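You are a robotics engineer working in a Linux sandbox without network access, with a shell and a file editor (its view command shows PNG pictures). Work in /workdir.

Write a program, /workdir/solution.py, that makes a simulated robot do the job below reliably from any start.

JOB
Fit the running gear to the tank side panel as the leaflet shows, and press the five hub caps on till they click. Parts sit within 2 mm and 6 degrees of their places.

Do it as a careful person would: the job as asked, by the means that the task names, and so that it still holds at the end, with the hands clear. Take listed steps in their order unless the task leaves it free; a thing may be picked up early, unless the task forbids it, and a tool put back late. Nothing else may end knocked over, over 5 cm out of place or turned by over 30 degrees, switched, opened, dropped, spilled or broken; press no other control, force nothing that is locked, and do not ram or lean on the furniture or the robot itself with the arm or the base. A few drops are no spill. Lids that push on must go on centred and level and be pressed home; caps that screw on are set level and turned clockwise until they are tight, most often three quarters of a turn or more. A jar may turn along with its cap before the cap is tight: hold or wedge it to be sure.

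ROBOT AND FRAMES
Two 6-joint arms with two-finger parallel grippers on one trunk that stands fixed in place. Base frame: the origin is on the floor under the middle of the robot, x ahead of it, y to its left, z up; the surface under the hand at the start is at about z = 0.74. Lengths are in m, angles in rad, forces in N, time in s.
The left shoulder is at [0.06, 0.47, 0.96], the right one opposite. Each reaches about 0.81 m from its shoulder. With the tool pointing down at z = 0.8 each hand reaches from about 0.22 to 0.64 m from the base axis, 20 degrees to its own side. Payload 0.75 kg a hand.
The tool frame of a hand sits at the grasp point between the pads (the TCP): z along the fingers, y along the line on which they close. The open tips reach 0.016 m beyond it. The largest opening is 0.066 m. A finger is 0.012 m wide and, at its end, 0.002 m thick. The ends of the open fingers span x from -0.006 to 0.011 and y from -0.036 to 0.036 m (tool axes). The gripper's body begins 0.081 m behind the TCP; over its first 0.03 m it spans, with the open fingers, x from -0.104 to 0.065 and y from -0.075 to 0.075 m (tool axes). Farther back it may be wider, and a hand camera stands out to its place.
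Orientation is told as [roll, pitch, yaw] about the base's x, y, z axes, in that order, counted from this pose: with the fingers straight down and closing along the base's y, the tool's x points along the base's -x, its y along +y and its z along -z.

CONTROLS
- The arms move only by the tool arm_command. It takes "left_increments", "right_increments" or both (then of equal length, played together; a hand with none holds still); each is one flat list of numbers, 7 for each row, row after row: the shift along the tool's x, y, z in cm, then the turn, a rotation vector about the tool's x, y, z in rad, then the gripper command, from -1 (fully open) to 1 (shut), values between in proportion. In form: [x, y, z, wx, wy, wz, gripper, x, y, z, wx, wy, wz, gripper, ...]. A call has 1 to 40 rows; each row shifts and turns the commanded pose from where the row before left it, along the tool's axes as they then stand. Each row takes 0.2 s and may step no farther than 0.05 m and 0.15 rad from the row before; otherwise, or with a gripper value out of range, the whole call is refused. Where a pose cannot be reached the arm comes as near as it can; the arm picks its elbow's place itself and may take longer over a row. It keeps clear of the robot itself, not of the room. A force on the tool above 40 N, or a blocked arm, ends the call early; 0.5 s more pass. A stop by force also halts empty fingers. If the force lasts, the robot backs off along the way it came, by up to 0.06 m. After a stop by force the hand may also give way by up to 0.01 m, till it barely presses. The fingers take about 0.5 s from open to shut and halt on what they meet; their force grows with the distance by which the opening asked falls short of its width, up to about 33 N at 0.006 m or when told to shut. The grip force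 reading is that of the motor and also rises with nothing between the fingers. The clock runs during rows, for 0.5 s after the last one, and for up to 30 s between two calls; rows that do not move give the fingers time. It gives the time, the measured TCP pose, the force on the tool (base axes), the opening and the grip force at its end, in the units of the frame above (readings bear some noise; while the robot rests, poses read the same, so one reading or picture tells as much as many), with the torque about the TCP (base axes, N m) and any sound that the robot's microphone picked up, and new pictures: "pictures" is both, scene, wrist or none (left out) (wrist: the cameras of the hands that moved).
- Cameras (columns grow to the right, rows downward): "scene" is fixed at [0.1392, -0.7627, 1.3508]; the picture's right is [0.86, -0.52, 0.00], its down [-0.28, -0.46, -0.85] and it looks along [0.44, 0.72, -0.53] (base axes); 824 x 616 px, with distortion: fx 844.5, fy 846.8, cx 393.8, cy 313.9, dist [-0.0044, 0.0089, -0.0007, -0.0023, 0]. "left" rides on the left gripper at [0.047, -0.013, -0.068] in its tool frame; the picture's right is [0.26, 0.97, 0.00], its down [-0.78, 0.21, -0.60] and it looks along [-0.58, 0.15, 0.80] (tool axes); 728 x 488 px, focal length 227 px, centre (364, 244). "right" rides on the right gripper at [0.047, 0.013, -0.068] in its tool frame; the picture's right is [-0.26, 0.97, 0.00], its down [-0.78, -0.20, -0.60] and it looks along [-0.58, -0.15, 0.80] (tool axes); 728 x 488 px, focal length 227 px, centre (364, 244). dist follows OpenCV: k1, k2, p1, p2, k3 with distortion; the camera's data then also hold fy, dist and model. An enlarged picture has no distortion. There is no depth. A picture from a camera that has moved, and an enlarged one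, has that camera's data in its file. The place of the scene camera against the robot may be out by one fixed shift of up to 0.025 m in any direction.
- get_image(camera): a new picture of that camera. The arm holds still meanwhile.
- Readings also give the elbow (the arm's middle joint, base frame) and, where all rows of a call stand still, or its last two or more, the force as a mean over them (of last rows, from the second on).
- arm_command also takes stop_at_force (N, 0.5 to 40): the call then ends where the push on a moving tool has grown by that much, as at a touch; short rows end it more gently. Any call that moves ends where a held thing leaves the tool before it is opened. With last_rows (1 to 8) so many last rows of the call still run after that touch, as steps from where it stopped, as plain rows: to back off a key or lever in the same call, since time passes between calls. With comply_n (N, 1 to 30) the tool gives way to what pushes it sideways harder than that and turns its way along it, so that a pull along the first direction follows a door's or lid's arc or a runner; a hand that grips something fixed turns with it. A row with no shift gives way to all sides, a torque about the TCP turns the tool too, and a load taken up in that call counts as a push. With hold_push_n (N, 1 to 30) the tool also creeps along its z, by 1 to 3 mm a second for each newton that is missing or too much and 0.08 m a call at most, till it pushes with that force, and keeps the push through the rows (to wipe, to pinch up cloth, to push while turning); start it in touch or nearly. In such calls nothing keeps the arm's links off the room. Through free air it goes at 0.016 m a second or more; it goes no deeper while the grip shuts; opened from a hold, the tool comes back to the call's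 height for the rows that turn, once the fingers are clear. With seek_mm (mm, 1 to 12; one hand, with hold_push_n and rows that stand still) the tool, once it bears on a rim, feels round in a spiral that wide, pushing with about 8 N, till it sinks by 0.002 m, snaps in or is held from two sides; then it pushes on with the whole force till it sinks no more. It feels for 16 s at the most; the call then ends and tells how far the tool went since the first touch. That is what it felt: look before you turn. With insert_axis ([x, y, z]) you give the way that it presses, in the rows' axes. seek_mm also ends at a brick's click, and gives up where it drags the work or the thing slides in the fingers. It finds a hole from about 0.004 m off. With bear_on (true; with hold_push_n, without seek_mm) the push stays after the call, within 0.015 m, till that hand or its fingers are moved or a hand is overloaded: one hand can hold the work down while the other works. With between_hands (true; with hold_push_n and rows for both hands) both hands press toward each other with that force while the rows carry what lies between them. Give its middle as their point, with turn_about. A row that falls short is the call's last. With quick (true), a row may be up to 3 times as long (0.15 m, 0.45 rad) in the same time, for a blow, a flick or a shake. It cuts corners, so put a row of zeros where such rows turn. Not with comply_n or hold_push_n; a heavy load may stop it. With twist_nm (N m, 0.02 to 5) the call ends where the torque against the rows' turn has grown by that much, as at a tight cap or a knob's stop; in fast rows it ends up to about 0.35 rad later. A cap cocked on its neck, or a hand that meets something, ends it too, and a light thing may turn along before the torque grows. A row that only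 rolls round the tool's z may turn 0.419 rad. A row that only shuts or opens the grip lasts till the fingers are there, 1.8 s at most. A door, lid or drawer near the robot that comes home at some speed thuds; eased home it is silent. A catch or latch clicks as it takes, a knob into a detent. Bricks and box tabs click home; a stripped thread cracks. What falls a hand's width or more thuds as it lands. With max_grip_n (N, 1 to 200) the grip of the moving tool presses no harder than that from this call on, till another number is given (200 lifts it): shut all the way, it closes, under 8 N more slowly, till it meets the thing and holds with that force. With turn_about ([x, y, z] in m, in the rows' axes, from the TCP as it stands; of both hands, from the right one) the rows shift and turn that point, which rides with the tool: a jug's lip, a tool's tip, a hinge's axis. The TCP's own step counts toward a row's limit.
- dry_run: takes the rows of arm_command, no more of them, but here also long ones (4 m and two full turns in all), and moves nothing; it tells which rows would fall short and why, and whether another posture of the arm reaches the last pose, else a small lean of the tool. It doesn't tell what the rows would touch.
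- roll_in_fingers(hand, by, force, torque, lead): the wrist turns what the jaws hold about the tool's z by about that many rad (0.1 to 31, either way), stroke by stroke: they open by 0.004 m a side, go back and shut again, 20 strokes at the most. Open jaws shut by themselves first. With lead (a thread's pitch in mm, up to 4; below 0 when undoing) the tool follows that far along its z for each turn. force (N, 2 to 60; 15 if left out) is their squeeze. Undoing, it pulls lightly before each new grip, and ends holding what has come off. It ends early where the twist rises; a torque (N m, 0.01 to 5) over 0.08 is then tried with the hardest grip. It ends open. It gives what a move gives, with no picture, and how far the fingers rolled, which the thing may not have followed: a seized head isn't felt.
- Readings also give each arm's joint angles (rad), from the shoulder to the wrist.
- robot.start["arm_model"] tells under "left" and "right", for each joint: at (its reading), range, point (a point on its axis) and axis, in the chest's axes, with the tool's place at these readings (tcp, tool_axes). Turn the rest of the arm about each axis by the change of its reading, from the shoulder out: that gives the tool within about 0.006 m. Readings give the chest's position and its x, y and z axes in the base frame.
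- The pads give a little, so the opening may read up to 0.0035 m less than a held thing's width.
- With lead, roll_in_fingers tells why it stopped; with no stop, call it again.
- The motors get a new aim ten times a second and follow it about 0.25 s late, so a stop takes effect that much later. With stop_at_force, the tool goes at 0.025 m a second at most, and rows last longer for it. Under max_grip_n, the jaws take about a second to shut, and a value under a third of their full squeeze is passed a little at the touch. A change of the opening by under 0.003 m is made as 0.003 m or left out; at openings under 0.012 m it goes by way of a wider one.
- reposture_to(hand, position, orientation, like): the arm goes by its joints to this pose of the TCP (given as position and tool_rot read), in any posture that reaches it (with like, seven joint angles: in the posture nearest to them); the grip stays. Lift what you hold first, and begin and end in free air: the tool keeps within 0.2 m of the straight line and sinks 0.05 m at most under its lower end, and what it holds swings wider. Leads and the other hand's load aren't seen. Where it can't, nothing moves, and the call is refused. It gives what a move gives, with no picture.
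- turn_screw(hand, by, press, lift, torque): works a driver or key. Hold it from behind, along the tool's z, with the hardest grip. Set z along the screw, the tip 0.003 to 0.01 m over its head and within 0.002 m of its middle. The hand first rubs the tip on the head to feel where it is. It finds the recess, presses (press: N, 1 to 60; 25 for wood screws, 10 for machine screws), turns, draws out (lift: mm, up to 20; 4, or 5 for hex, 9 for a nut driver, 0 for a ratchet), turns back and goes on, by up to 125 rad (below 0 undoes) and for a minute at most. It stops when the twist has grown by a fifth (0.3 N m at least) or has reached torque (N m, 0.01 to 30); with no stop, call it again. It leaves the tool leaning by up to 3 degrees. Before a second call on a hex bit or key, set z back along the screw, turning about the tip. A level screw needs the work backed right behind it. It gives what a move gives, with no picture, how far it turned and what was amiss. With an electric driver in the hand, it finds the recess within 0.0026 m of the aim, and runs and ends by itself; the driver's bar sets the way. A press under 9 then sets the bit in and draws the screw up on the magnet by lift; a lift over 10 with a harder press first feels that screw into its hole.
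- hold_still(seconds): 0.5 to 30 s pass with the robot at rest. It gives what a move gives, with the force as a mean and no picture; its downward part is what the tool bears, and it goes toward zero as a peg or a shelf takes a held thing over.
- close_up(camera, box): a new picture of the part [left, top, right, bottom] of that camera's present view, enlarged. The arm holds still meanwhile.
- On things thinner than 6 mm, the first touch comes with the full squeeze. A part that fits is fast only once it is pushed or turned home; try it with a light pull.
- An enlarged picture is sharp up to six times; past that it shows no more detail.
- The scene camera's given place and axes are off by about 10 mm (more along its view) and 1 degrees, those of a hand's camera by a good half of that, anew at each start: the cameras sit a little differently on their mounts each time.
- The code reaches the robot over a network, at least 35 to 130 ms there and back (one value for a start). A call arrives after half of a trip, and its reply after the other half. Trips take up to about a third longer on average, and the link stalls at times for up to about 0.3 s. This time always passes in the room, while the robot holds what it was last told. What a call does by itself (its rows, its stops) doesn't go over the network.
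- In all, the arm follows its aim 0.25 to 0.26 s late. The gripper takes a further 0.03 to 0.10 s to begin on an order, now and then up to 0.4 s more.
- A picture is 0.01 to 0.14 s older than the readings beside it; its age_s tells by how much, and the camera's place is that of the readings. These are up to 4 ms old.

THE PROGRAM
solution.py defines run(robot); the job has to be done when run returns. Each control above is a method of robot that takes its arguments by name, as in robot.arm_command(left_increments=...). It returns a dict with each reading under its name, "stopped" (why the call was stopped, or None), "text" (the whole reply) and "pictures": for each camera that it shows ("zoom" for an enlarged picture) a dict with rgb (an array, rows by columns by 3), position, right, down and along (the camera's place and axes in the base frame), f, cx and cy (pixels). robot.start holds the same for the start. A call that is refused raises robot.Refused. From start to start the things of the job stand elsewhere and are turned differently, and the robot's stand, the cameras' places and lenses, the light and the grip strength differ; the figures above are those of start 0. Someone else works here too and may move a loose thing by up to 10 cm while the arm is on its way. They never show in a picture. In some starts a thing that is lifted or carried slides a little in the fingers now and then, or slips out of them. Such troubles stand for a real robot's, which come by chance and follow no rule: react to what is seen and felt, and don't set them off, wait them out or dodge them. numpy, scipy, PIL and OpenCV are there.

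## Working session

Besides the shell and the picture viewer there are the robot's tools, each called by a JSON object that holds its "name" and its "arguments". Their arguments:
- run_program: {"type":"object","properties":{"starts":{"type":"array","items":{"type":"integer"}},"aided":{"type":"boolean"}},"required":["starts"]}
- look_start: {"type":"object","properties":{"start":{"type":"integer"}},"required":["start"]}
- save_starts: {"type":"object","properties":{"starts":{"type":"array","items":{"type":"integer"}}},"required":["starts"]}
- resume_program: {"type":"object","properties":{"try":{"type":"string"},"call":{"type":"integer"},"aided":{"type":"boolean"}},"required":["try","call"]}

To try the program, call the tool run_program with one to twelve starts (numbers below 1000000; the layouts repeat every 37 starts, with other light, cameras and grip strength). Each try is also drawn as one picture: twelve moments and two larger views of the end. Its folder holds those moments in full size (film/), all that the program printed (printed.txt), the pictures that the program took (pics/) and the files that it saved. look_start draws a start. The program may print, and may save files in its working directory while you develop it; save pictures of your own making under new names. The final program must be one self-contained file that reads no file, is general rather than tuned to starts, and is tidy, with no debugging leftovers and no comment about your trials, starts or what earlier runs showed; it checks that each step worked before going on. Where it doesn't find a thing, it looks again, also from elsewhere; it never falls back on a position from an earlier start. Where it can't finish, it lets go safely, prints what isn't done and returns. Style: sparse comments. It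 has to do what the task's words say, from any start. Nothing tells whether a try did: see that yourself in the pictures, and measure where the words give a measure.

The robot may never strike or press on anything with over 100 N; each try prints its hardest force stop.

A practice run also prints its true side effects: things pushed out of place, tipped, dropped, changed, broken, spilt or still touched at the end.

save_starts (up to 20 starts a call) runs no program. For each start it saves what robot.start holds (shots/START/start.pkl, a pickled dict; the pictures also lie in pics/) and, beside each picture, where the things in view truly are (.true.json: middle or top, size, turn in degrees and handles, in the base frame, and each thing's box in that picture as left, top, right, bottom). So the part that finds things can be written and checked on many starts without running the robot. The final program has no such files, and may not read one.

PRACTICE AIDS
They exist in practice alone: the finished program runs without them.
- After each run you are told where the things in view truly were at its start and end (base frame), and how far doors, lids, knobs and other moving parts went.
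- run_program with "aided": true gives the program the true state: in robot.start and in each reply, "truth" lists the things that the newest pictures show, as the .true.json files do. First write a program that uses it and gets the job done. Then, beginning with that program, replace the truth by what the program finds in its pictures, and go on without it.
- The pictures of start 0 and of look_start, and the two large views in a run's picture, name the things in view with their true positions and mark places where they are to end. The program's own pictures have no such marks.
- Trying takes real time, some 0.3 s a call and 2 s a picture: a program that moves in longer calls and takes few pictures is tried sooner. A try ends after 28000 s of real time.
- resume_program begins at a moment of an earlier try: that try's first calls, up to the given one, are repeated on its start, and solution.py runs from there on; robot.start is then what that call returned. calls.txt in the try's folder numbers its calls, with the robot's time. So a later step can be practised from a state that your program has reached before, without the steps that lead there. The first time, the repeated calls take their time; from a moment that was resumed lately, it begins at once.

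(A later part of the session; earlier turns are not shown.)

```bash
cd /workdir; sed -n 620,1220p solution.py
```

```text
def evidence(views, points, wanted, reach=0.42):
    """Between -1 and 1: whether the views show this colour at the points."""
    seen = np.array([colours_at(view, colours(view), points, reach) for view in views])
    return ((2 * (seen == wanted).sum(0) - (seen != UNSEEN).sum(0)) / ((seen != UNSEEN).sum(0) + 0.3)).astype(np.float32)


def find_board(views):
    """The middle of the board, which is a crossing of major grid lines, or None if that is not plain yet."""
    points = np.stack(np.meshgrid(np.arange(0.005, 1, 0.01), np.arange(-0.895, 0.9, 0.01), (0.0,), indexing='ij'), -1)[:, :, 0]
    squares = evidence(views, points, BLUE, 0.55).reshape(20, 5, 36, 5).mean((1, 3))
    scores = cv2.matchTemplate(squares, np.ones(np.rint(2 * BOARD_HALF / MAJOR).astype(int), np.float32), cv2.TM_CCORR)
    second, best = np.sort(scores.ravel())[-2:]
    corner = np.array(np.unravel_index(scores.argmax(), scores.shape)) * MAJOR - (0, 0.9)
    return np.r_[corner + BOARD_HALF, 0] if best > 15 and best > second + 1.5 else None


def locate(chart, patches, angles):
    """Lays a pattern of weighted polygons over the chart; gives how well and in what pose it matches best."""
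    best = (-np.inf, None)
    for angle in angles:
        corners = [polygon @ turn(2, angle)[:2, :2].T / CELL for polygon, _ in patches]
        half = np.abs(np.concatenate(corners)).max(0).astype(int) + 1
        pattern = np.zeros(2 * half + 1, np.float32)
        for polygon, (_, weight) in zip(corners, patches):
            cv2.fillPoly(pattern, [np.rint(16 * (polygon + half)[:, ::-1]).astype(np.int32)], weight, shift=4)
        scores = cv2.filter2D(chart, -1, pattern / np.abs(pattern).sum(), borderType=cv2.BORDER_CONSTANT)
        if scores.max() > best[0]:
            best = scores.max(), shifted(turn(2, angle), CHART.reshape(-1, 3)[scores.argmax()]), angle
    return best


def rectangle(x0, x1, y):
    return np.array([(x0, -y), (x1, -y), (x1, y), (x0, y)])


def find_panel(views):
    chart = evidence(views, CHART + 0.004 * UP, GREEN)
    patches = [(rectangle(-0.035, 0.035, 0.2), -1), (PLATE, 1)]
    patches += [(SWING_ARM + np.array([x, y]) * MM, -1) for kind, x, y in PINS if kind is AXLE]
    angle = locate(chart, patches, np.radians(np.arange(0, 360, 3.0)))[2]
    score, frame, _ = locate(chart, patches, angle + np.radians(np.arange(-2, 2.1, 0.25)))
    return frame if score > 0.45 else None


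def find_leaflet(views):
    """The middle of the leaflet's foot, with x pointing behind it."""
    chart = evidence(views, CHART - BOARD_THICKNESS * UP, GREY) * (CHART[..., 0] > BOARD_HALF[0] - 0.03).astype(np.float32)
    patches = [(rectangle(-0.015, 0.015, LEAFLET_HALF + 0.025), -1), (rectangle(0, 0.015, LEAFLET_HALF), 1)]
    score, frame, _ = locate(chart, patches, np.radians(np.arange(-30, 30.1, 1.5)))
    return frame if score > 0.35 else None


def floor_at(point):
    return 0.0 if np.all(np.abs(point[:2]) < BOARD_HALF) else -BOARD_THICKNESS


def spot_parts(view, markings, least):
    """The loose parts that a view seems to show, each with a score; all are taken to be upright."""
    labels, found = colours(view), []
    spread = norm(np.moveaxis(np.mgrid[-25:26, -25:26], 0, -1)) * CELL / MM
    for kind, rings in markings.items():
        face = CHART + (kind.height - 4 * MM) * UP
        chart, score = colours_at(view, labels, face), 1
        for i, (inner, outer, wanted, expected) in enumerate(rings):
            ring = np.float32((spread >= inner) & (spread <= outer))
            shown, right = (cv2.filter2D(np.float32(mask), -1, ring / ring.sum()) for mask in (chart > 0, np.isin(chart, wanted)))
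            share = right / np.maximum(shown, 0.6 if i else 0.9)
            score = score * np.minimum(share / expected, 0.9 + 0.1 * share)
        score = cv2.GaussianBlur(score, (0, 0), 1)
        for at in zip(*np.nonzero((score > least) & (score == ndimage.maximum_filter(score, 15)))):
            sight = face[at] - view.eye
            top = view.eye + sight * (floor_at(face[at]) + kind.height - 1 * MM - view.eye[2]) / sight[2]
            found.append((float(score[at]), Part(kind, np.r_[top[:2], floor_at(top)])))
    kept = []
    for score, part in sorted(found, key=lambda pair: -pair[0] - 8 * pair[1].kind.radius):
        if not any(overlap(part, other, 6 * MM) for _, other in kept):
            kept.append((score, part))
    return kept


def overlap(a, b, margin=0.0):
    return norm((a.middle - b.middle)[:2]) < max(a.kind.radius, b.kind.radius) + margin


def lying(spot, kind, eye, tilts, floor):
    """Ways in which a part may lie, tilted by these angles in degrees, so that it shows where the spot does."""
    sight, parts = spot.foot + spot.kind.height * UP - eye, []
    for tilt in np.radians(tilts):
        for heading in np.arange(8 if np.sin(tilt) > 0.01 else 1) * np.pi / 4:
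            part = Part(kind, np.zeros(3), (turn(2, heading) @ turn(1, tilt))[:3, 2])
            part = part.raised(floor - part.lowest)
            top = part.middle + kind.height / 2 * (part.axis if kind is not CAP and tilt < 1 else UP)
            parts.append(part.moved(pose(p=eye + sight * (top[2] - eye[2]) / sight[2] - top)))
    return parts


def identify(zooms, spot):
    """What truly lies at a spot that the colours have pointed out in the last of the pictures, and how."""
    kinds = GREEN_WHEELS if spot.kind in GREEN_WHEELS else [spot.kind]
    floor = min(floor_at(point) for point in spot.rim() * 1.02)
    fits = []
    for tilts in ((0, 180, 40, 90), (20, 65, 135)) if spot.kind is CAP else ((0,), (18,), (45, 90)):
        for kind in kinds:
            starts = lying(spot, kind, zooms[-1].eye, tilts, spot.foot[2] if tilts == (0,) else floor)
            fits.append(fit(zooms, starts, doubt_of((2.5, 2.5, 4), 0.15), 1 if len(starts) > 1 else 3))
        best = max(fits, key=lambda found: found.score)
        if best.share > 0.72:
            break
    return best


def identify_on_rim(zooms, spot, kinds):
    """The wheel of one of these kinds that stands on its rim at a spot."""
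    rng, eye, fits = np.random.default_rng(0), zooms[-1].eye, []
    for kind in kinds:
        middle = eye + (spot.top - eye) * (spot.foot[2] + kind.radius - eye[2]) / (spot.top - eye)[2]
        axes = turn(2, rng.uniform(0, 2 * np.pi, 5000))[:, :3, 0]
        feet = middle + rng.standard_normal((5000, 3)) * (5 * MM, 5 * MM, 0) - axes * kind.height / 2
        likely = np.argsort(-edge_score(zooms, kind, feet, axes, 1.2 * MM))[:6]
        fits.append(fit(zooms, [Part(kind, feet[i], axes[i]) for i in likely], doubt_of((2, 2, 1), 0.1), 1))
    return max(fits, key=lambda found: found.score)


def at_rest(part):
    """Sets a part exactly upright if it is nearly so and has level ground under it.

    A wheel's two faces are alike; of one that stands on its rim, the face toward the arms counts as the top.
    """
    floor = floor_at(part.middle)
    if part.kind not in (CAP, COVER) and part.axis @ (-1, 0.5 * np.sign(part.middle[1]), 3) < 0:
        part = Part(part.kind, part.top, -part.axis)
    if part.tilt < (0.3 if part.kind is CAP else 0.08) and abs(part.foot[2] - floor) < 2.5 * MM:
        return Part(part.kind, np.r_[part.middle[:2], floor])
    return part


# ---------------------------------------------------------------- arms

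class Arm:
    """One arm with its camera. It learns its own errors from every picture that the grid has fixed."""
    PLAY = np.array([1.5, 0, 0, 0, 1.0, 0]) * 1e-3
    DRAG = np.array([0, 30, 25, 0, 0, 0]) * 1e-3
    STILL = np.array([0.5, 1.0, 2.0, 2.0, 2.0, 2.0]) * 1e-3
    # base shift, joint offsets, joint sag, camera shift, camera turn
    DOUBT = np.r_[0.3, 0.3, 0.002, [0.03] * 6, [0.02] * 6, 0.005, 0.005, 0.008, [0.008] * 3]
    NOISE = np.repeat([0.8 * MM, 0.003], 3)

    def __init__(self, robot, name):
        start = robot.start
        self.robot, self.name = robot, name
        self.chain = Chain(start['arm_model'][name], np.array(start['chest position']))
        self.side = np.sign(self.chain.shoulder[1])
        self.sounds = ''
        self.note(start)
        picture = start['pictures'][name]
        camera = pose(orthonormal([picture['right'], picture['down'], picture['along']]), picture['position'])
        self.mount = self.nominal = np.linalg.inv(self.chain.tool(self.reading)) @ camera
        self.expected = np.r_[0, 0, -TABLE_HEIGHT - BOARD_THICKNESS, np.zeros(18)]
        self.errors, self.spread = self.expected.copy(), np.diag(self.DOUBT ** 2)
        self.fixes, self.failures = [], []
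        self.command, self.goal = self.reading.copy(), self.reading.copy()
        self.way, self.bias, self.residual, self.trust = np.zeros(6), np.zeros(6), np.zeros(6), 0.0
        self.opening, self.held = OPENING, None
        self.synced = False

    def note(self, reply):
        self.reply = reply
        self.sounds += str(reply.get('heard', ''))
        self.reading = self.chain.from_readings(reply[self.name + '_joint angles'])
        self.width = reply[self.name + '_width']

    def predict(self, q, errors=None):
        e = self.errors if errors is None else errors
        return pose(p=e[:3]) @ self.chain.tool(q + e[3:9] + e[9:15] * self.chain.load(q))

    def solve(self, T):
        e = self.errors
        bare = self.chain.solve(pose(p=-e[:3]) @ T) - e[3:9]
        return bare - e[9:15] * self.chain.load(bare - e[9:15] * self.chain.load(bare))

    def mounting(self, errors):
        return self.nominal @ pose(expm(errors[18:]), errors[15:18])

    def sensitivity(self, q):
        cameras = [self.predict(q, e) @ self.mounting(e) for e in self.errors + np.r_[np.zeros((1, 21)), 1e-5 * np.eye(21)]]
        return cameras[0], np.stack([difference(cameras[0], T) / 1e-5 for T in cameras[1:]], -1)

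    def calibrate(self):
        q, cameras = (np.array(column) for column in zip(*self.fixes))
        for _ in range(2):
            T, J = self.sensitivity(q)
            error = difference(T, cameras) / self.NOISE
            weight = 1 / (1 + norm(error) / 8)
            J = (J / self.NOISE[:, None] * weight[:, None, None]).reshape(-1, 21)
            self.spread = np.linalg.inv(J.T @ J + np.diag(self.DOUBT ** -2))
            self.errors = self.errors + self.spread @ (J.T @ (error * weight[:, None]).ravel()
                                                       + (self.expected - self.errors) / self.DOUBT ** 2)
        self.mount = self.mounting(self.errors)

    def move_origin(self, by):
        self.errors[:3] -= by
        self.expected[:3] -= by
        self.fixes = [(q, shifted(camera, -by)) for q, camera in self.fixes]

    @property
    def clicked(self):
        """Whether a cap has been heard to snap on, and not to pop off again."""
        return self.sounds.rfind('snap') > self.sounds.rfind('pop')

    @property
    def joints(self):
        return self.reading + self.residual

    @property
    def tool(self):
        return self.predict(self.joints)

    @property
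    def shoulder(self):
        return self.chain.shoulder + self.errors[:3]

    @property
    def load(self):
        """The held part, in the tool's frame."""
        return self.held.moved(self.mount)

    def outward(self, place, lean=0.0, azimuth=0.0):
        """A tool pose that faces away from the shoulder. The place is in the robot's frame, as for the left arm."""
        place = np.multiply(place, (1, self.side, 1))
        x, y, _ = place - self.chain.shoulder
        return shifted(leaning(np.arctan2(y, x) + azimuth * self.side, lean), place + self.errors[:3])

    def mask(self, view):
        if not self.held:
            tool = view.T @ np.linalg.inv(self.mount)
            for side in (1, -1):
                hide(view, apply(tool, finger_points(self.width, side, np.linspace(-0.081, TIP, 20))), 2.5 * MM)
        return view

    def look(self, free=True):
        """Takes a picture and learns from it where the hand is. A hand that bears on something teaches nothing."""
        picture = self.robot.get_image(camera=self.name)['pictures'][self.name]
        expected, J = self.sensitivity(self.reading)
        doubt = min(4 * MM + 3 * np.sqrt(np.trace(J[:3] @ self.spread @ J[:3].T)), 0.05)
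        if norm(difference(expected, self.tool @ self.mount)[:3]) > doubt:
            self.residual = np.zeros(6)
        view = View(picture, self.tool @ self.mount)
        localise(view, doubt)
        if view.fixed:
            if free and all(np.abs(q - self.reading).max() > 0.1 for q, _ in self.fixes):
                self.fixes.append((self.reading, view.T))
                self.calibrate()
            self.residual = self.solve(view.T @ np.linalg.inv(self.mount)) - self.reading
        return self.mask(view)

    def close_up(self, view, point, radius):
        """An enlarged picture round a point, taken from where the view was taken."""
        half = np.clip(radius * view.f / view.depth(point) / view.size[1], 1 / 12, 1 / 2) * view.size
        corner = np.clip(view.pixels(point) - half, 0, view.size - 2 * half)
        box = [int(v) for v in np.r_[corner, corner + 2 * half]]
        zoom = View(self.robot.close_up(camera=self.name, box=box)['pictures']['zoom'], view.T, view.white)
        zoom.fixed = view.fixed
        return self.mask(zoom)

    def sync(self):
        """Tells the motors a pose outright, so that the steps that follow start from a known one."""
        T = self.chain.tool(self.reading)
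        orientation = Rotation.from_matrix(T[:3, :3] @ np.diag([-1.0, 1, -1])).as_euler('xyz')
        command = self.reading
        try:
            self.note(self.robot.reposture_to(hand=self.name, position=T[:3, 3].tolist(), orientation=orientation.tolist(),
                                              like=list(self.reply[self.name + '_joint angles'])))
        except self.robot.Refused:
            return
        self.restart(command, True)

    def restart(self, command, synced):
        self.command, self.goal, self.synced = command, self.joints, synced
        self.way, self.bias, self.trust = np.zeros(6), np.zeros(6), 0.0

    def send(self, commands, stride=0.04, rest=1, **options):
        """Plays joint commands as rows; tells whether all of them ran."""
        poses = [self.chain.tool(self.command)]
        for a, b in zip([self.command] + commands, commands):
            probe = self.chain.tool(np.linspace(a, b, 9))
            steps = difference(probe[:-1], probe[1:])
            count = 8 * max(norm(steps[:, :3]).max() / stride, norm(steps[:, 3:]).max() / 0.12, np.abs(b - a).max() / 1.6)
            poses += list(self.chain.tool(np.linspace(a, b, int(count) + 2)[1:]))
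        poses += poses[-1:] * rest
        grip = float(np.clip(1 - 2 * self.opening / OPENING, -1, 1))
        steps = np.linalg.inv(poses[:-1]) @ np.array(poses[1:])
        rows = np.c_[100 * steps[:, :3, 3], logm(steps[:, :3, :3]), np.full(len(steps), grip)]
        for first in range(0, len(rows), 40):
            self.note(self.robot.arm_command(**{self.name + '_increments': rows[first:first + 40].ravel().tolist()}, **options))
< truncated lines 296-338 >
...(4.5)
PITCHES = np.arange(80) * PITCH_STEP
LEANS = np.arange(-12, 13) * PITCH_STEP
AZIMUTHS = np.radians(np.arange(0, 360, 10.0))
STANCES = leaning(AZIMUTHS[:, None], LEANS)
LEAFLET_SLOPE = np.radians(20)
TRUNK_EDGE = np.array([0.09, 0, -0.12])  # the slab that the arms stand on, from a shoulder
HOVER = 0.05
CARRY_HEIGHT = 0.058


def strain(q, stretch=0.38, leeway=0.0):
    """How awkward a posture is; infinite where the arm cannot be trusted to hold it."""
    waist, lift, elbow, roll, pitch, spin = np.moveaxis(np.abs(q), -1, 0)
    able = (elbow > stretch) & (lift < 1.4 + leeway) & (pitch > 0.3 - 4 * leeway)
    able &= np.max([elbow - 2.5, waist - 1.6, roll - 1.9, pitch - 2.05, spin - 2.9], 0) < 4 * leeway
    cost = 0.3 * roll + 0.35 * spin + np.maximum([2.5 * (0.8 - elbow), 2.5 * (0.6 - pitch), pitch - 1.7, 20 * (lift - 1.33)], 0).sum(0)
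    return np.where(able, cost, np.inf)


def grasps(part, shallow=0.0, ahead=0.0, twist=0.0):
    """Tool poses that would grip a part, by azimuth and lean, and the way up from them."""
    kind = part.kind
    if abs(part.axis[2]) < 0.64:
        up = unit(UP - part.axis * part.axis[2])
        frame, depth = np.c_[part.axis, np.cross(up, part.axis), up], 5.5 * MM
    else:
        up = part.axis * np.sign(part.axis[2])
        frame, depth = swing(UP, up), kind.height / 2 - (3.5 if kind.height > 0.015 else 2.3) * MM
    tips = np.c_[np.interp(LEANS, (-0.5, 0, 0.5), (-2, 3, 6)) * MM, 0 * LEANS, TIP + 0 * LEANS]
    tips += ahead * np.sin(LEANS)[:, None] * np.c_[np.cos(LEANS), 0 * LEANS, -np.sin(LEANS)]
    return pose(frame, part.middle - (depth - shallow) * up) @ turn(2, twist) @ STANCES @ pose(p=-tips), up


def pitch_of(axis):
    """How far the fingers lean against a part's axis, which is given in the tool's frame."""
    return np.arctan2(-axis[..., 0], -axis[..., 2])


def pitch_index(pitch):
    return np.rint(pitch / PITCH_STEP).astype(int) % len(PITCHES)


def opening_for(kind, slack=0.013):
    return min(2 * kind.radius + slack, OPENING)


class Bench:
    """What is known to stand on the table."""

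    def __init__(self):
        self.leaflet = self.panel = None
        self.boxes = [(np.eye(4), np.r_[BOARD_HALF + 0.06, 0.045])]
        self.pins, self.seats, self.loose, self.mounted, self.taken = [], [], [], [], []

    def place_panel(self, frame):
        pins = [Part(kind, apply(frame, np.array([x, y, 0]) * MM)) for kind, x, y in PINS]
        seats = [Part(kind, pins[pin].foot + height * MM * UP) for kind, pin, height in STEPS]
        for known, new in zip(self.pins + self.seats, pins + seats):
            known.foot = new.foot
        self.panel, self.pins, self.seats = frame, self.pins or pins, self.seats or seats
        self.boxes = [(frame, np.array([0.034, 0.203, 0.005])), (frame @ pose(p=(-0.012, 0, 0)), np.array([0.016, 0.135, 0.009]))]

    def pin_under(self, seat):
        return min(self.pins, key=lambda pin: norm((pin.foot - seat.foot)[:2]))

    def landmarks(self):
        """The pins, or the wheels that hide them."""
        return [max([pin] + [part for part in self.mounted if overlap(part, pin)], key=lambda part: part.kind.radius) for pin in self.pins]

    def mask_before(self, view, part):
        """Blanks out what stands between the camera and a part."""
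        sight = norm((part.middle - view.eye)[:2])
        for thing in self.pins + self.loose + self.mounted:
            if not overlap(thing, part) and norm((thing.middle - view.eye)[:2]) < sight and thing.rim()[:, 2].max() > part.lowest + MM:
                hide(view, thing.rim(), 0.5 * MM)
        return view

    def mask_known(self, view, plate):
        """Blanks out what is known not to be a loose part."""
        frame, half = self.leaflet
        card = [(x, y, z) for x, z in ((0, -BOARD_THICKNESS), (0.095, 0.26)) for y in np.linspace(-half, half, 40)]
        hide(view, apply(frame, np.array(card)), MM)
        if plate:
            hide(view, apply(self.panel, np.array([(x, y, z) for x, y in PLATE for z in (0, 0.006)])), 0.5 * MM)
        for thing in self.pins + self.mounted:
            hide(view, thing.rim(), 0.5 * MM)

    def from_things(self, points, skip):
        least, most = points.min(0) - 0.06, points.max(0) + 0.06
        gaps = [outside(*(np.abs(apply(np.linalg.inv(frame), points)) - half).T) for frame, half in self.boxes]
        gaps += [thing.distance(points) for thing in self.pins + self.loose + self.mounted
                 if thing is not skip and np.all((thing.middle > least) & (thing.middle < most))]
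        return np.min(gaps, 0)

    def distance(self, points, skip=None):
        x, y, z = np.moveaxis(points, -1, 0)
        gap = np.minimum(z + BOARD_THICKNESS, outside(np.abs(x) - BOARD_HALF[0], np.abs(y) - BOARD_HALF[1], z))
        if self.leaflet:
            frame, half = self.leaflet
            behind, along, _ = np.moveaxis(apply(np.linalg.inv(frame), points), -1, 0)
            face = (z + BOARD_THICKNESS) * np.sin(LEAFLET_SLOPE) - behind * np.cos(LEAFLET_SLOPE)
            gap = np.minimum(gap, outside(face - 4 * MM, z - 0.27, np.abs(along) - half))
        low = z < 0.08
        if low.any():
            gap[low] = np.minimum(gap[low], self.from_things(points[low], skip))
        return gap

    def room(self, arm, tools, opening, skip=None, laden=False):
        points, need = hand_points(opening, arm.mount[:3, 3])
        if laden:
            points = np.r_[points, arm.load.rim(), [arm.load.foot]]
            need = np.pad(need, (0, len(points) - len(need)))
        points = apply(tools, points)
        ahead, _, above = np.moveaxis(points - arm.shoulder - TRUNK_EDGE, -1, 0)
        return (np.minimum(self.distance(points, skip), outside(ahead, above) - 0.028) - need).min(-1)

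    def rate(self, arm, tools, opening, skip=None, up=UP, extra=0.0):
        """Cost of each tool pose, which the hand is to reach in a straight line."""
        cost = extra + np.zeros(tools.shape[:-2])
        able = np.isfinite(cost)
        cost[able] += np.maximum(strain(arm.solve(tools[able])), strain(arm.solve(shifted(tools[able], HOVER * up)), 0.3))
        able = np.isfinite(cost)
        if able.any():
            room = np.minimum(*(self.room(arm, shifted(tools[able], height * up), opening, skip) for height in (0, 0.012)))
            cost[able] += np.where(room < -3 * MM, np.inf, 2.5 * np.exp(-np.maximum(room, -3 * MM) / (1.5 * MM)))
        for failed in arm.failures:
            turned = 3 - (tools[..., :3, :3] * failed[:3, :3]).sum((-1, -2))
            cost += 4 * np.exp(-(norm(tools[..., :2, 3] - failed[:2, 3]) / 0.04) ** 2 - turned / 0.4 ** 2)
        return cost + 0.8 * angle_between(tools[..., :3, 2], -UP) ** 2

    def route(self, arm, goal):
        """Joint targets that lead to the goal, arched as far as is needed to stay clear."""
        t = np.linspace(0, 1, 13)[:, None]
        line = arm.goal + t * (goal - arm.goal)
        paths = [line + np.sin(np.pi * t) * np.array([0, -lift, fold, 0, 0, 0])
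                 for lift, fold in ((0, 0), (0.03, 0.01), (0.06, 0.03), (0.15, 0.15), (0.3, 0.4), (0.5, 0.6))]
        rooms = np.array([self.room(arm, arm.predict(path), arm.width, laden=bool(arm.held)) for path in paths])
        wanted = min(0.02, rooms[0, 0], rooms[0, -1]) - 2 * MM
        return list(paths[np.argmax(np.minimum(rooms.min(1), wanted))][1:])

    def poke(self, arms, part, opening, skip):
        """The arm and tool pose that bring the lower edge of the fingertips on top of a part."""
        edges = np.c_[np.interp(LEANS, (-0.05, 0.05), FINGER[0, 1:3]), 0 * LEANS, TIP + 0 * LEANS]
        tools = (shifted(STANCES, part.top) @ pose(p=-edges)).reshape(-1, 4, 4)
        costs = np.array([self.rate(arm, tools, opening, skip) for arm in arms])
        arm, tool = np.unravel_index(costs.argmin(), costs.shape)
        return (arms[arm], tools[tool]) if np.isfinite(costs.min()) else (None, None)

    def vantage(self, arms, point, distance, unlike=()):
        """The arm and tool pose that show a point just above the gap between the fingers, unlike in earlier views."""
        choices = []
        for arm in arms:
            camera = arm.mount[:3, 3]
            sight = camera + distance * unit(np.array([0.012, 0, TIP]) - camera)
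            tools = shifted(STANCES, point).reshape(-1, 4, 4) @ pose(p=-sight)
            slant = tools[:, :3, :3] @ unit(camera - sight)
            cost = strain(arm.solve(tools)) + np.interp(angle_between(slant, UP), (0, 0.9, 1.6), (0, 1.8, 20))
            for view in unlike:
                cost += 8 * np.maximum(0.55 - angle_between(slant, unit(view.eye - point)), 0)
            able = np.isfinite(cost)
            if able.any():
                cost[able] += np.where(self.room(arm, tools[able], OPENING) < 0.008, np.inf, 0)
            choices.append((cost.min(), arm, tools[cost.argmin()]))
        cost, arm, tool = min(choices, key=lambda choice: choice[0])
        return (arm, tool) if np.isfinite(cost) else (None, None)


Grasp = collections.namedtuple('Grasp', 'cost arm tool up opening')


class Plan:
    """What it costs to get a part to its seat, for each hand and each pitch at which it may hold the part.

    A part that cannot go there at once is set down on the mat (upright, on its side or upside down) and taken anew.
    """
    RELAY = 2.5
    # penalty, share of the part's height by which the grip is shallower, reach beyond its middle, slack in the opening
    VARIANTS = (0, 0, 0, 0.016), (1.5, 0, 0.005, 0.009), (1.5, 0.2, 0, 0.016), (3, 0.2, 0.005, 0.009)

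    def __init__(self, bench, arms, part, seat):
        self.bench, self.arms, self.part, self.seat, self.spots = bench, arms, part, seat, None
        self.slides = (0,) if part.kind is CAP else (0, 0.005, 0.01)
        self.direct = {arm: np.full(len(PITCHES), np.inf) for arm in arms}
        for arm in arms:
            self.direct[arm][pitch_index(LEANS)] = self.mounting(arm, grasps(seat)[0]).min((0, 1))
        self.onward, self.indirect, self.crosswise = dict(self.direct), {}, dict.fromkeys(arms, np.inf)

    def mounting(self, arm, tools):
        """Cost of bringing the part home in these tool poses, by how far it is left to slide down its pin."""
        return np.array([1.5 * self.bench.rate(arm, shifted(tools, slide * UP), opening_for(self.part.kind), self.part) + 200 * slide
                         for slide in self.slides])

    def add_relays(self):
        if self.spots is not None:
            return
        kind = self.part.kind
        spots = np.array(list(itertools.product(np.arange(-0.105, 0.12, 0.05), np.arange(-0.33, 0.34, 0.06), (0,))))
        free = self.bench.from_things(spots + 0.005 * UP, self.part) - kind.radius
        for place in self.bench.taken:
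            free = np.minimum(free, norm((spots - place)[:, :2]) - 0.05)
        self.spots, crowding = spots[free > 0.015], np.exp(-free[free > 0.015] / 0.03)
        self.table = {arm: np.array([self.bench.rate(arm, grasps(Part(kind, spot))[0], opening_for(kind), self.part) + cost
                                     for spot, cost in zip(self.spots, crowding)]) for arm in self.arms}
        axes = np.c_[-np.sin(PITCHES), 0 * PITCHES, -np.cos(PITCHES)]
        for _ in range(4):
            upright, ahead, inverted, behind = np.min([[(self.table[arm] + self.onward[arm][pitch_index(LEANS + k * np.pi / 2)]).min(2).T
                                                        for k in range(4)] for arm in self.arms], 0)
            lying = np.minimum(ahead, np.roll(behind, len(AZIMUTHS) // 2, 0))
            self.resting = self.RELAY + np.array(np.broadcast_arrays(upright.min(0), lying, inverted.min(0)))
            for arm in self.arms:
                self.indirect[arm] = np.array([self.setting_down(arm, axis).min() for axis in axes])
                self.onward[arm] = np.minimum(self.direct[arm], self.indirect[arm])
                self.crosswise[arm] = self.setting_down(arm, np.array([0, 1.0, 0])).min()

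    def insist_on_relay(self):
        self.add_relays()
        self.onward = self.indirect

    def setting_down(self, arm, axis):
        """Cost by spot and stance for a part held with this axis, which may still have to fall into its rest."""
        x, y, z = np.moveaxis(STANCES[..., :3, :3] @ axis, -1, 0)
        tilt = np.arccos(np.clip(z, -1, 1))
        rest, heading = np.rint(tilt / (np.pi / 2)).astype(int), np.rint(np.arctan2(y, x) / AZIMUTHS[1]).astype(int)
        fall = (tilt - rest * np.pi / 2) / np.radians(np.where((rest == 0) & (self.part.kind is CAP), 32, 13))
        later = np.moveaxis(self.resting[rest, heading], -1, 0)
        return self.table[arm] + np.minimum(later, 100) + 3 * fall ** 2 + 100 * (np.abs(fall) > 1)

    def grasp(self):
        kind, best = self.part.kind, Grasp(np.inf, None, None, None, None)
        for twist, (penalty, shallow, ahead, slack) in itertools.product((0, 0.06, -0.06), self.VARIANTS):
            if twist and best.cost < 9:
                break
            tools, up = grasps(self.part, shallow * kind.height, ahead, twist)
            tools = tools.reshape(-1, 4, 4)
            axis = self.part.axis @ tools[:, :3, :3]
            skew = np.abs(axis[:, 1])
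            for arm in self.arms:
                onward = np.where(skew < 0.2, self.onward[arm][pitch_index(pitch_of(axis))], self.crosswise[arm] + 2)
                onward += 8 * skew * np.sqrt(np.maximum(1 - skew ** 2, 0)) + penalty
                opening = opening_for(kind, slack + (3 * MM if abs(self.part.axis[2]) < 0.64 and slack < 0.01 else 0))
                cost = self.bench.rate(arm, tools, opening, self.part, up, np.where(onward < best.cost - 1, onward, np.inf))
                if cost.min() < best.cost:
                    best = Grasp(cost.min(), arm, tools[cost.argmin()], up, opening)
        if self.spots is None and not best.cost < min(cost.min() for cost in self.direct.values()) + self.RELAY + 4:
            self.add_relays()
            return self.grasp()
        return best

    def mount(self, arm):
        """The cost of mounting the held part at once, the tool pose that seats it, and how far it is left to slide."""
        load = arm.load
        tools = pose(p=self.seat.foot) @ turn(2, np.radians(np.arange(0, 360, 5.0))) @ pose(swing(load.axis, UP)) @ pose(p=-load.foot)
        cost = self.mounting(arm, tools)
        slide, azimuth = np.unravel_index(cost.argmin(), cost.shape)
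        return cost.min() if abs(load.axis[1]) < 0.2 else np.inf, tools[azimuth], self.slides[slide]

    def relay(self, arm):
        """The cost of going by way of the mat, and the tool pose that sets the held part down there."""
        self.add_relays()
        cost = self.setting_down(arm, arm.load.axis)
        spot, azimuth, lean = np.unravel_index(cost.argmin(), cost.shape)
        stance = STANCES[azimuth, lean]
        part = arm.load.moved(stance)
```

```bash
cd /workdir; sed -n 1220,1800p solution.py
```

```text
        part = arm.load.moved(stance)
        tips = apply(stance, finger_points(arm.width, 1, np.array([TIP])))[:, 2].min()
        return cost.min(), shifted(stance, self.spots[spot] - np.r_[part.middle[:2], min(part.lowest, tips - 0.5 * MM)])


# ---------------------------------------------------------------- handling parts

# N; the wheels are brittle, while a cap has to be held firmly enough to be pressed on
WHEEL_GRIP, CAP_GRIP = 15, 200
PATIENCE = 5000


class Hands:
    """Both arms; one works while the other waits aside."""
    # joint stiffness, N m per rad
    STIFFNESS = np.array([43.0, 260, 300, 20, 80, 10])
    CREEP = 3 * MM

    def __init__(self, robot, bench):
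        self.bench = bench
        self.arms = [Arm(robot, name) for name in ('left', 'right')]
        self.parked = set()
        self.deadline = robot.start['time_s'] + PATIENCE

    def park(self, arm):
        if arm not in self.parked:
            self.move(arm, arm.outward((0.26, 0.4, 1.02)))
            self.parked.add(arm)

    def move(self, arm, tool):
        self.parked.discard(arm)
        for _ in range(3):
            if not arm.synced or not arm.held and np.abs(arm.bias).max() > 0.028:
                self.rise(arm)
                arm.sync()
            if arm.follow(self.bench.route(arm, arm.solve(tool)), trust=0.3):
                return
            self.check_grip(arm)
        self.fail(arm, tool, 'the arm cannot get there')

    def fail(self, arm, tool, why):
        arm.failures.append(tool)
        raise Setback(why)

    def travel(self, arm, tool):
        if arm.reply['time_s'] > self.deadline:
            raise Defeat('it has taken too long')
        for other in self.arms:
            if other is not arm:
                self.park(other)
        self.move(arm, tool)

    def step(self, arm, tool, trust=0.5, **options):
        if not np.isfinite(strain(arm.solve(tool), 0.25, 0.015)):
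            self.fail(arm, tool, 'the pose is out of reach')
        if not arm.line(tool, trust, **options):
            self.check_grip(arm)
            self.fail(arm, tool, 'the hand was stopped')

    def rise(self, arm, up=UP):
        """Draws the hand straight back till it and its load are above all that is on the bench."""
        tool = arm.predict(arm.goal)
        lowest = min(arm.load.moved(tool).lowest if arm.held else 1, apply(tool, TIP * UP)[2])
        if up[2] < 0.99:
            tool, lowest = shifted(tool, 0.015 * up), lowest + 0.015 * up[2]
            arm.line(tool)
        if lowest < CARRY_HEIGHT - 5 * MM:
            arm.line(shifted(tool, (CARRY_HEIGHT - lowest) * UP), trust=0.3)

    def look_at(self, point, distance, unlike=()):
        arm, tool = self.bench.vantage(self.arms, point, distance, unlike)
        if arm is None:
            return None, None
        self.travel(arm, tool)
        return arm, arm.look()

    def measure(self, arm, view, part, doubt, rises=(0,)):
        """Fits a part anew in a close-up; gives None if too little of it is in sight."""
        zoom = arm.close_up(view, part.middle + rises[-1] / 2 * UP, part.kind.radius + 0.012 + rises[-1] / 3)
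        self.bench.mask_before(zoom, part)
        weight, facing = (traced(zoom, part.kind, part.foot[None], part.axis[None])[2],
                          part.kind.outline(part.foot[None], part.axis[None], zoom.eye)[2])
        if weight.sum() < 0.45 * (part.kind.weights * facing).sum():
            return None
        found = fit([zoom], [part.raised(rise) for rise in rises], doubt)
        return found

    def check_grip(self, arm):
        if arm.held and 'crash' in arm.sounds:
            arm.held = None
            arm.grip(OPENING)
            raise Defeat('a part has broken')
        if arm.held and arm.width < 0.6 * min(2 * arm.held.kind.radius, arm.held.kind.height):
            arm.held = None
            raise Setback('the part has left the fingers', arm.tool[:3, 3])

    def check_load(self, arm, free=True):
        """Looks where the held part is now, in the hand and over the bench."""
        self.check_grip(arm)
        view, load = arm.look(free), arm.load
        zoom = arm.close_up(view, apply(view.T, arm.held.middle), load.kind.radius + 0.012)
        zoom.T = arm.mount
        found = fit([zoom], [load], doubt_of((1, 0.5, 1), (0.03, 0.02)), 0)
        sure = found.share > 0.5
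        if found.share < 0.6:
            starts = [load.moved(pose(p=load.middle) @ turn(1, angle) @ pose(p=-load.middle)) for angle in (0, -0.3, 0.3)]
            slid = fit([zoom], starts, doubt_of((3, 0.6, 3), (0.2, 0.03 if abs(load.axis[1]) < 0.2 else 0.3)), 3)
            if slid.share > found.share + 0.1 and (slid.share > 0.5 or free and slid.score > found.score + 0.05):
                found, sure = slid, True
        if sure:
            arm.held = found.part.moved(np.linalg.inv(arm.mount))
        part = arm.held.moved(view.T)
        return part

    def pick(self, part, grasp):
        """Closes in on a part in steps, looking at each, and lifts it."""
        arm, tool, up = grasp.arm, grasp.tool, grasp.up
        self.bench.loose.remove(part)
        try:
            arm.opening = grasp.opening
            self.travel(arm, shifted(tool, 0.02 * up + 0.035 * UP))
            for height in (0.02, 0.008, 0):
                found = self.measure(arm, arm.look(), part, doubt_of(2, 0.02))
                if found and found.share < (0.45 if height == 0.02 else 0.35):
                    raise Setback('the part is no longer there')
                if found and found.share > 0.5:
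                    shift = (found.part.middle - part.middle) * (1, 1, 0)
                    tool, part = shifted(tool, shift), part.moved(pose(p=shift))
                self.step(arm, shifted(tool, height * up))
            for _ in range(4):
                arm.look()
                off = difference(tool, arm.tool)[:3]
                if abs(off @ up) < 1.5 * MM and norm(off) < 2.5 * MM:
                    break
                if norm(off) > 5 * MM:
                    self.fail(arm, tool, 'something is in the way of the fingers')
                self.step(arm, tool)
        except Setback as setback:
            raise Setback(setback, part.middle)
        arm.trust = 0.0
        held = part.moved(np.linalg.inv(arm.tool))
        arm.grip(0, max_grip_n=CAP_GRIP if part.kind is CAP else WHEEL_GRIP)
        axis = held.axis if abs(held.axis[1]) > 0.5 else unit(held.axis * (1, 0, 1))
        arm.held = Part(part.kind, held.middle * (1, 0, 1) - axis * part.kind.height / 2, axis).moved(np.linalg.inv(arm.mount))
        self.check_grip(arm)
        self.rise(arm, up)
        self.check_load(arm)

    def release(self, arm):
        part = arm.held.moved(arm.tool @ arm.mount)
        arm.held = None
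        arm.grip(opening_for(part.kind))
        self.rise(arm)
        return part

    def set_down(self, arm, tool):
        self.travel(arm, shifted(tool, CARRY_HEIGHT * UP))
        for height in (0.012, 0.003, 0):
            self.check_load(arm)
            tips = apply(tool, finger_points(arm.width, 1, np.array([TIP])))[:, 2].min()
            goal = shifted(tool, (height - min(arm.load.moved(tool).lowest, tips)) * UP)
            if height == 0 and arm.tool[2, 3] > goal[2, 3] + 9 * MM:
                self.bench.taken.append(goal[:3, 3])
                raise Setback('something lies where the part was to be set down')
            self.step(arm, goal, 0.5 * (height > 0), stride=4 * self.CREEP)
        return self.release(arm)

    def aim(self, arm, tool, foot):
        """The tool pose, near the given one, that holds the load upright with its foot at a point."""
        R = swing(tool[:3, :3] @ arm.load.axis, UP) @ tool[:3, :3]
        return pose(R, foot - R @ arm.load.foot)

    def line_up(self, arm, tool, top):
        """Brings the held part down step by step till it hangs just over the top of a pin."""
        planned = arm.load
        self.travel(arm, self.aim(arm, tool, top + 0.022 * UP))
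        for count, height in enumerate((10, 5, 2.5, 1.5) + (9, 5, 2.5, 1.5) * 3):
            part = self.check_load(arm)
            if norm(arm.load.middle - planned.middle) > 3 * MM or angle_between(arm.load.axis, planned.axis) > 0.12:
                raise Setback('the part has slid in the fingers')
            off = part.foot - top
            if off[2] < 6 * MM and norm(off[:2]) < (0.8 + 0.04 * count) * MM and part.tilt < 0.025:
                return
            self.step(arm, self.aim(arm, tool, top + height * MM * UP))
        raise Setback('the part does not come to rest over its pin')

    def thread(self, arm, tool, top, throat):
        """Lowers the held part through the throat of its pin, nudging it to the middle where it catches; gives how deep it got."""
        goal = top - (throat + 2.4 * MM) * UP
        for _ in range(5):
            self.step(arm, self.aim(arm, tool, goal), 0, stride=self.CREEP)
            off = self.check_load(arm, False).foot - top
            if off[2] < -throat or norm(off[:2]) > 3.5 * MM:
                break
            goal = goal - np.r_[0.9 * off[:2], MM]
        return -off[2] if norm(off[:2]) < 3.5 * MM else 0

    def mount(self, arm, tool, seat, slide):
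        """Threads the held part on its pin and lets go of it there; a cap is pressed first. Tells whether it clicked.

        A part that is on its pin is never lifted again, for the light panel would come along.
        """
        pin = self.bench.pin_under(seat)
        mouth, throat = np.array((2.3, 3.1) if seat.kind is CAP else (4, 8.3) if pin.kind is AXLE else (2.4, 4.3)) * MM
        # on contact the arm gives way outward
        top = pin.top + 0.3 * MM * unit((arm.shoulder - pin.top) * (1, 1, 0))
        self.line_up(arm, tool, top)
        arm.sounds = ''
        depth = self.thread(arm, tool, top, throat)
        if depth < mouth:
            raise Snag('the part does not go on its pin')
        if seat.kind is CAP:
            self.press(arm, arm.load.foot, (14, 19))
        elif depth > throat:
            self.step(arm, self.aim(arm, tool, seat.foot + slide * UP), 0, stride=1.5 * self.CREEP)
        self.release(arm)
        return arm.clicked

    def press(self, arm, point, forces):
        """Lets the motors press through a point of the hand, harder each time till something clicks.

        The axles stand at the panel's very edge, so the push slants toward its middle lest it tip.
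        """
        rest, way = arm.command, 0.2 * self.bench.panel[:3, 0] - UP
        push = arm.chain.torques(arm.reading, apply(arm.chain.tool(arm.reading), point), way) / self.STIFFNESS
        for force in forces:
            if not arm.send([rest + force * push] * 3 + [rest + 4 * push], stride=1.5 * self.CREEP) or arm.clicked:
                break

    def push_home(self, part, seat):
        """Presses a part down its pin with the fingertips: a cap on its dome, a wheel on both sides of the pin.

        Tells whether it clicked.
        """
        opening, forces = (0.0, (14, 20, 26)) if part.kind is CAP else (0.02, (6,))
        arm, tool = self.bench.poke(self.arms, part, opening, seat)
        if arm is None:
            return False
        arm.opening = opening
        self.travel(arm, shifted(tool, 0.025 * UP))
        for height, trust in (0.01, 0.5), (0.004, 0.5), (0.002, 0.5), (-0.001, 0):
            arm.look()
            self.step(arm, shifted(tool, height * UP), trust, stride=self.CREEP)
        arm.sounds = ''
        self.press(arm, apply(np.linalg.inv(tool), part.top), forces)
        self.rise(arm)
        arm.grip(0.04)
        return arm.clicked


# ---------------------------------------------------------------- the job

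# in the robot's frame, as for the left arm: place, lean, azimuth
LOOKOUTS = [((0.38, 0.28, 0.96), 0, 0), ((0.42, 0.36, 0.94), -0.1, 0.45), ((0.36, 0.14, 0.95), 0.1, -0.3),
            ((0.36, 0.02, 0.98), 0.2, -0.2), ((0.40, 0.50, 0.97), 0, 0.5), ((0.42, 0.20, 1.0), -0.2, 0)]
SURVEY = [(-0.1, 0.34), (0.1, 0.34), (0.12, 0.11), (-0.1, 0.11), (-0.1, -0.11), (0.12, -0.11), (0.1, -0.34), (-0.1, -0.34)]
CLOSER_SURVEY = [(x, y) for i, y in enumerate(np.linspace(0.42, -0.42, 7)) for x in (-0.15, 0.02, 0.15)[::(-1) ** i]]


class Job:
    def __init__(self, robot):
        self.bench = Bench()
        self.hands = Hands(robot, self.bench)
        self.hints, self.examined, self.amiss, self.snags = [], [], [], 0

    def find_bearings(self, arm):
        """Finds the board, and moves the arm's origin to its middle."""
        views = []
        for lookout in LOOKOUTS * 2:
            self.hands.travel(arm, arm.outward(*lookout))
            views += [view for view in [arm.look()] if view.fixed]
            middle = find_board(views) if len(views) >= 3 else None
            if middle is not None:
                return arm.move_origin(middle)
        raise Defeat('the board cannot be found')

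    def survey(self, points, distance):
        views = [self.hands.look_at(np.r_[point, 0], distance)[1] for point in points]
        return [view for view in views if view and view.fixed]

    def find_pins(self, frame):
        """Measures the pins one by one; gives the panel's pose that suits them, if enough of them agree."""
        self.bench.place_panel(frame)
        marks, pairs = self.bench.landmarks(), []
        for group in (marks[:2], marks[2:5], marks[5:]):
            arm, view = self.hands.look_at(np.mean([mark.middle for mark in group], 0), 0.15)
            for mark in group if view and view.fixed else []:
                found = self.hands.measure(arm, view, mark, doubt_of((3, 3, 0.05), 0.001))
                if found and found.share > 0.45:
                    pairs.append((mark.foot[:2] @ (1, 1j), found.part.foot[:2] @ (1, 1j)))
        while len(pairs) >= 4:
            model, seen = np.array(pairs).T
            angle = np.angle(np.vdot(model - model.mean(), seen - seen.mean()))
            shift = seen.mean() - np.exp(1j * angle) * model.mean()
            errors = np.abs(np.exp(1j * angle) * model + shift - seen)
            if errors.max() < (0.9 if self.bench.mounted else 0.7) * MM:
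                return shifted(turn(2, angle), (shift.real, shift.imag, 0)) @ frame
            del pairs[errors.argmax()]
        return None

    def get_acquainted(self):
        """Finds the board, the leaflet, the panel and the loose parts."""
        for arm in self.hands.arms:
            self.find_bearings(arm)
        self.bench.leaflet = pose(p=(BOARD_HALF[0] + 0.015, 0, 0)), 0.5
        views = []
        for points, distance in (SURVEY, 0.22), (CLOSER_SURVEY[4:-4:2], 0.19), (CLOSER_SURVEY[5:-4:2], 0.19):
            views += self.survey(points, distance)
            leaflet, panel = find_leaflet(views), find_panel(views)
            if leaflet is not None and panel is not None:
                self.bench.leaflet = leaflet, LEAFLET_HALF + 0.015
                panel = self.find_pins(panel)
                if panel is not None:
                    break
        else:
            raise Defeat('the panel cannot be found')
        self.bench.place_panel(panel)
        for view in views:
            self.notice(view)
        self.take_stock(self.open_seats())

    def check_panel(self):
        """Finds the panel anew, in case it has been shifted."""
        self.snags, known = 0, self.bench.panel
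        panel = self.find_pins(known)
        if panel is None:
            rough = find_panel(self.survey([known[:2, 3] + (0, y) for y in (0.16, 0, -0.16)], 0.22))
            panel = None if rough is None else self.find_pins(rough)
        self.bench.place_panel(known if panel is None else panel)

    def open_seats(self, kind=None):
        return [seat for seat in self.bench.seats if seat not in self.bench.mounted and kind in (None, seat.kind)]

    def stock(self, kind):
        return [part for part in self.bench.loose if part.kind is kind]

    def notice(self, view, search='plain'):
        """Notes the spots in a view where there seem to be parts that are not known yet.

        The search is a plain one, or covers the panel too, or is for wheels on their rims.
        """
        self.bench.mask_known(view, plate=search != 'panel')
        if search == 'rims':
            spots = [pair for pair in spot_parts(view, RIM_MARKINGS, 0.6) if abs(pair[1].foot[0]) < BOARD_HALF[0] + 0.025]
        else:
            spots = spot_parts(view, MARKINGS, 0.3)
        spots = [(score * (0.8 + 0.2 * unit(view.eye - spot.middle)[2]), spot) for score, spot in spots
                 if not any(overlap(spot, part, 6 * MM) for part in self.bench.loose)]
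        self.hints += spots
        return spots

    def examine(self, spot, search, missing):
        """Takes a close look at a spot, from two sides if need be, and adds what lies there to the loose parts."""
        self.examined.append(spot)
        zooms = []
        for _ in range(3):
            arm, view = self.hands.look_at(spot.middle, 0.145, zooms)
            near = [pair for pair in self.notice(view, search) if overlap(pair[1], spot, 0.012)] if view else []
            if not (near or view and zooms):
                return
            spot = max(near, key=lambda pair: pair[0], default=(0, spot))[1]
            zooms.append(self.bench.mask_before(arm.close_up(view, spot.middle, spot.kind.radius + 0.016), spot))
            if spot.kind in (CAP, ON_RIM) and len(zooms) == 1:
                continue
            found = identify_on_rim(zooms[-2:], spot, missing - {CAP}) if spot.kind is ON_RIM else identify(zooms[-2:], spot)
            if found.share > (0.68 if len(zooms) == 1 else 0.5 if spot.kind is ON_RIM else 0.55):
                return self.bench.loose.append(at_rest(found.part))
            if found.share < 0.3 and len(zooms) == 2:
                return

    def missing(self, seats):
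        return {seat.kind for seat in seats if len(self.stock(seat.kind)) < sum(other.kind is seat.kind for other in seats)}

    def follow_hints(self, seats, search, least, last):
        """Examines the spots that score enough, best and nearest first, while parts are missing."""
        while missing := self.missing(seats):
            worth = dict.fromkeys(GREEN_WHEELS if missing.intersection(GREEN_WHEELS) else (), 0.8) | dict.fromkeys(missing, 1)
            worth = {ON_RIM: missing != {CAP}} if search == 'rims' else worth
            hints = [(score * worth.get(spot.kind, 0), spot) for score, spot in self.hints
                     if not any(overlap(spot, other, 6 * MM) for other in self.bench.loose + self.examined)]
            hints = [(score - 0.25 * norm(spot.foot - last), spot) for score, spot in hints if score > least]
            if not hints:
                break
            spot = max(hints, key=lambda pair: pair[0])[1]
            last = spot.foot
            self.examine(spot, search, missing)

    def take_stock(self, seats, near=None):
        """Looks about till there is a loose part for each of the seats, starting where one was last seen."""
        # where to look, from how far, the kind of search, and the least score that is then worth a close look
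        rounds = [([], 0, 'plain', 0.7)]
        if near is not None:
            here = [near[:2]]
            around = [near[:2] + 0.09 * np.array(way) for way in ((1, 0), (0, 1), (-1, 0), (0, -1))]
            rounds += [(here, 0.2, 'plain', 0.6), (around, 0.18, 'plain', 0.6), (here + around, 0.18, 'rims', 0.65),
                       (SURVEY, 0.22, 'plain', 0.55), (here, 0.15, 'panel', 0.45)]
        rounds += [([], 0, 'plain', 0.5), (SURVEY, 0.22, 'rims', 0.6), (CLOSER_SURVEY, 0.17, 'panel', 0.35)]
        start = np.zeros(3) if near is None else near
        for points, distance, search, least in rounds:
            for point in points:
                if self.missing(seats) - ({CAP} if search == 'rims' else set()):
                    for view in self.survey([point], distance):
                        self.notice(view, search)
                    self.follow_hints(seats, search, 0.75, start)
            self.follow_hints(seats, search, least, start)
            if not self.missing(seats):
                return
            self.examined.clear()
            self.hints = [pair for pair in self.hints if pair[0] < least]

    def part_for(self, seat, near=None):
        """The parts of a kind go to their seats in the order in which they lie along the board."""
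        parts = sorted(self.stock(seat.kind), key=lambda part: part.middle[1])
        seats = sorted(self.open_seats(seat.kind), key=lambda other: other.foot[1])
        if len(parts) == len(seats) and near is None:
            return parts[seats.index(seat)]
        return min(parts, key=lambda part: norm(part.middle - (seat.foot if near is None else near)), default=None)

    def put_aside(self, arm, plan):
        part = self.hands.set_down(arm, plan.relay(arm)[1])
        self.hints, self.examined = [(1.0, Part(part.kind, part.middle * (1, 1, 0)))], []
        return part.middle

    def recover(self, setback):
        self.snags += isinstance(setback, Snag)
        for arm in self.hands.arms:
            if not arm.held and arm.opening == 0:
                arm.grip(0.03)
            self.hands.rise(arm)
        if setback.place is not None:
            self.hints, self.examined = [], []
        return setback.place

    def early_grasp(self, seat):
        """The plan and grasp that bring forward a part which would be harder to get at behind the mounted wheels."""
        bench, loose = self.bench, list(self.bench.loose)
        for earlier in bench.seats[:bench.seats.index(seat)]:
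            bench.loose = [part for part in bench.loose if part is not self.part_for(earlier)]
            bench.mounted.append(earlier)
        part = self.part_for(seat)
        plan = part and part.middle[0] > bench.panel[0, 3] and Plan(bench, self.hands.arms, part, seat)
        later = plan.grasp().cost if plan else 0
        if later > 7:
            plan.insist_on_relay()
        bench.loose, bench.mounted = loose, []
        grasp = plan.grasp() if later > 7 else None
        return (plan, grasp) if grasp and grasp.cost < later + (2 if later > 12 else -1) else (None, None)

    def fetch_early(self, seat):
        near = None
        for _ in range(5):
            try:
                near = self.let_go(near)
                if near is not None:
                    self.take_stock(self.open_seats(seat.kind), near)
                plan, grasp = self.early_grasp(seat)
                if plan is None:
                    return
                self.hands.pick(plan.part, grasp)
                near = self.put_aside(grasp.arm, plan)
            except Setback as setback:
                near = self.recover(setback)

    def find_on_pin(self, seat, arm, looks):
        """The part that is on a seat or somewhere above it on its pin; the first look is from where the arm is, if one is given."""
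        views, rises = [], np.arange(0, self.bench.pin_under(seat).top[2] - seat.foot[2] + MM, 5 * MM)
        for _ in range(looks):
            arm, view = (arm, arm.look()) if arm and not views else self.hands.look_at(seat.middle, 0.14, views)
            views += [view] if view else []
            for doubt, heights in ((doubt_of(1, 0.03), (0,)), (doubt_of(2.5, 0.08), rises)) if view else ():
                found = self.hands.measure(arm, view, seat, doubt, heights)
                if found and found.share > 0.62:
                    return found.part
        return None

    def settle(self, seat, arm=None, clicked=False):
        """Sees to it that a part that was let go over its seat sits right; tells whether it is on its pin at all."""
        for pushes in range(4):
            part = self.find_on_pin(seat, arm, 1 if clicked else 3)
            if part is None:
                return clicked
            if norm((part.foot - seat.foot)[:2]) > 1.4 * MM:
                self.check_panel()
            off = part.foot - seat.foot
            if norm(off[:2]) > 4 * MM:
                return clicked
            leeway = 1.6 if seat.kind is not CAP else 1.1 if clicked or pushes else -np.inf
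            if off[2] < leeway * MM and part.tilt < 0.1:
                return True
            if pushes < 3:
                arm, clicked = None, self.hands.push_home(part, seat)
        self.amiss.append(seat)
        return True

    def deliver(self, arm, plan):
        """Mounts the held part, or else sets it down; gives the place where it then lies loose."""
        for _ in range(4):
            cost, tool, slide = plan.mount(arm)
            as_planned = cost < plan.onward[arm][pitch_index(pitch_of(arm.load.axis))] + 1.5
            if self.snags > 1 or not (as_planned or cost < plan.relay(arm)[0]):
                break
            try:
                clicked = self.hands.mount(arm, tool, plan.seat, slide)
            except Setback as setback:
                if not arm.held:
                    raise
                self.recover(setback)
                continue
            if self.settle(plan.seat, arm, clicked):
                return None
            raise Snag('the part has come off its pin', plan.seat.middle)
        return self.put_aside(arm, plan)

    def carry_out(self, seat):
        near = None
        for _ in range(10):
            try:
                near = self.let_go(near)
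                if self.snags:
                    self.check_panel()
                if near is not None and norm((near - seat.foot)[:2]) < 0.03 and self.settle(seat):
                    break
                if near is not None or not self.stock(seat.kind):
                    self.take_stock(self.open_seats(seat.kind), near)
                part = self.part_for(seat, near)
                plan = part and Plan(self.bench, self.hands.arms, part, seat)
                grasp = plan and plan.grasp()
                if not (grasp and grasp.arm):
                    return
                self.hands.pick(part, grasp)
                near = self.deliver(grasp.arm, plan)
                if near is None:
                    break
            except Setback as setback:
                near = self.recover(setback)
        else:
            return
        self.bench.mounted.append(seat)

    def let_go(self, near=None):
        """Sets down whatever a hand still holds; gives the place of that part, or else the one given."""
        for arm in self.hands.arms:
            if arm.held:
                near = self.put_aside(arm, Plan(self.bench, self.hands.arms, arm.held, self.open_seats(arm.held.kind)[0]))
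        return near

    def withdraw(self):
        """Leaves both hands empty and out of the way."""
        self.hands.deadline = np.inf
        for _ in range(3):
            try:
                self.let_go()
                for arm in self.hands.arms:
                    self.hands.park(arm)
                return
            except Setback as setback:
                self.recover(setback)

    def work(self):
        self.get_acquainted()
        for seat in self.bench.seats:
            self.fetch_early(seat)
        for _ in range(2):
            for seat in self.open_seats():
                if not any(overlap(other, seat) and other.foot[2] < seat.foot[2] for other in self.open_seats() + self.amiss):
                    self.carry_out(seat)


def run(robot):
    job = Job(robot)
    try:
        job.work()
    except (Setback, Defeat) as reason:
        print('Giving up:', reason)
    job.withdraw()
    undone = [seat.kind.name for seat in job.open_seats() + job.amiss] if job.bench.seats else ['everything']
    print('Not fitted: ' + ', '.join(undone) if undone else 'All parts are fitted and the caps are pressed home.')
```

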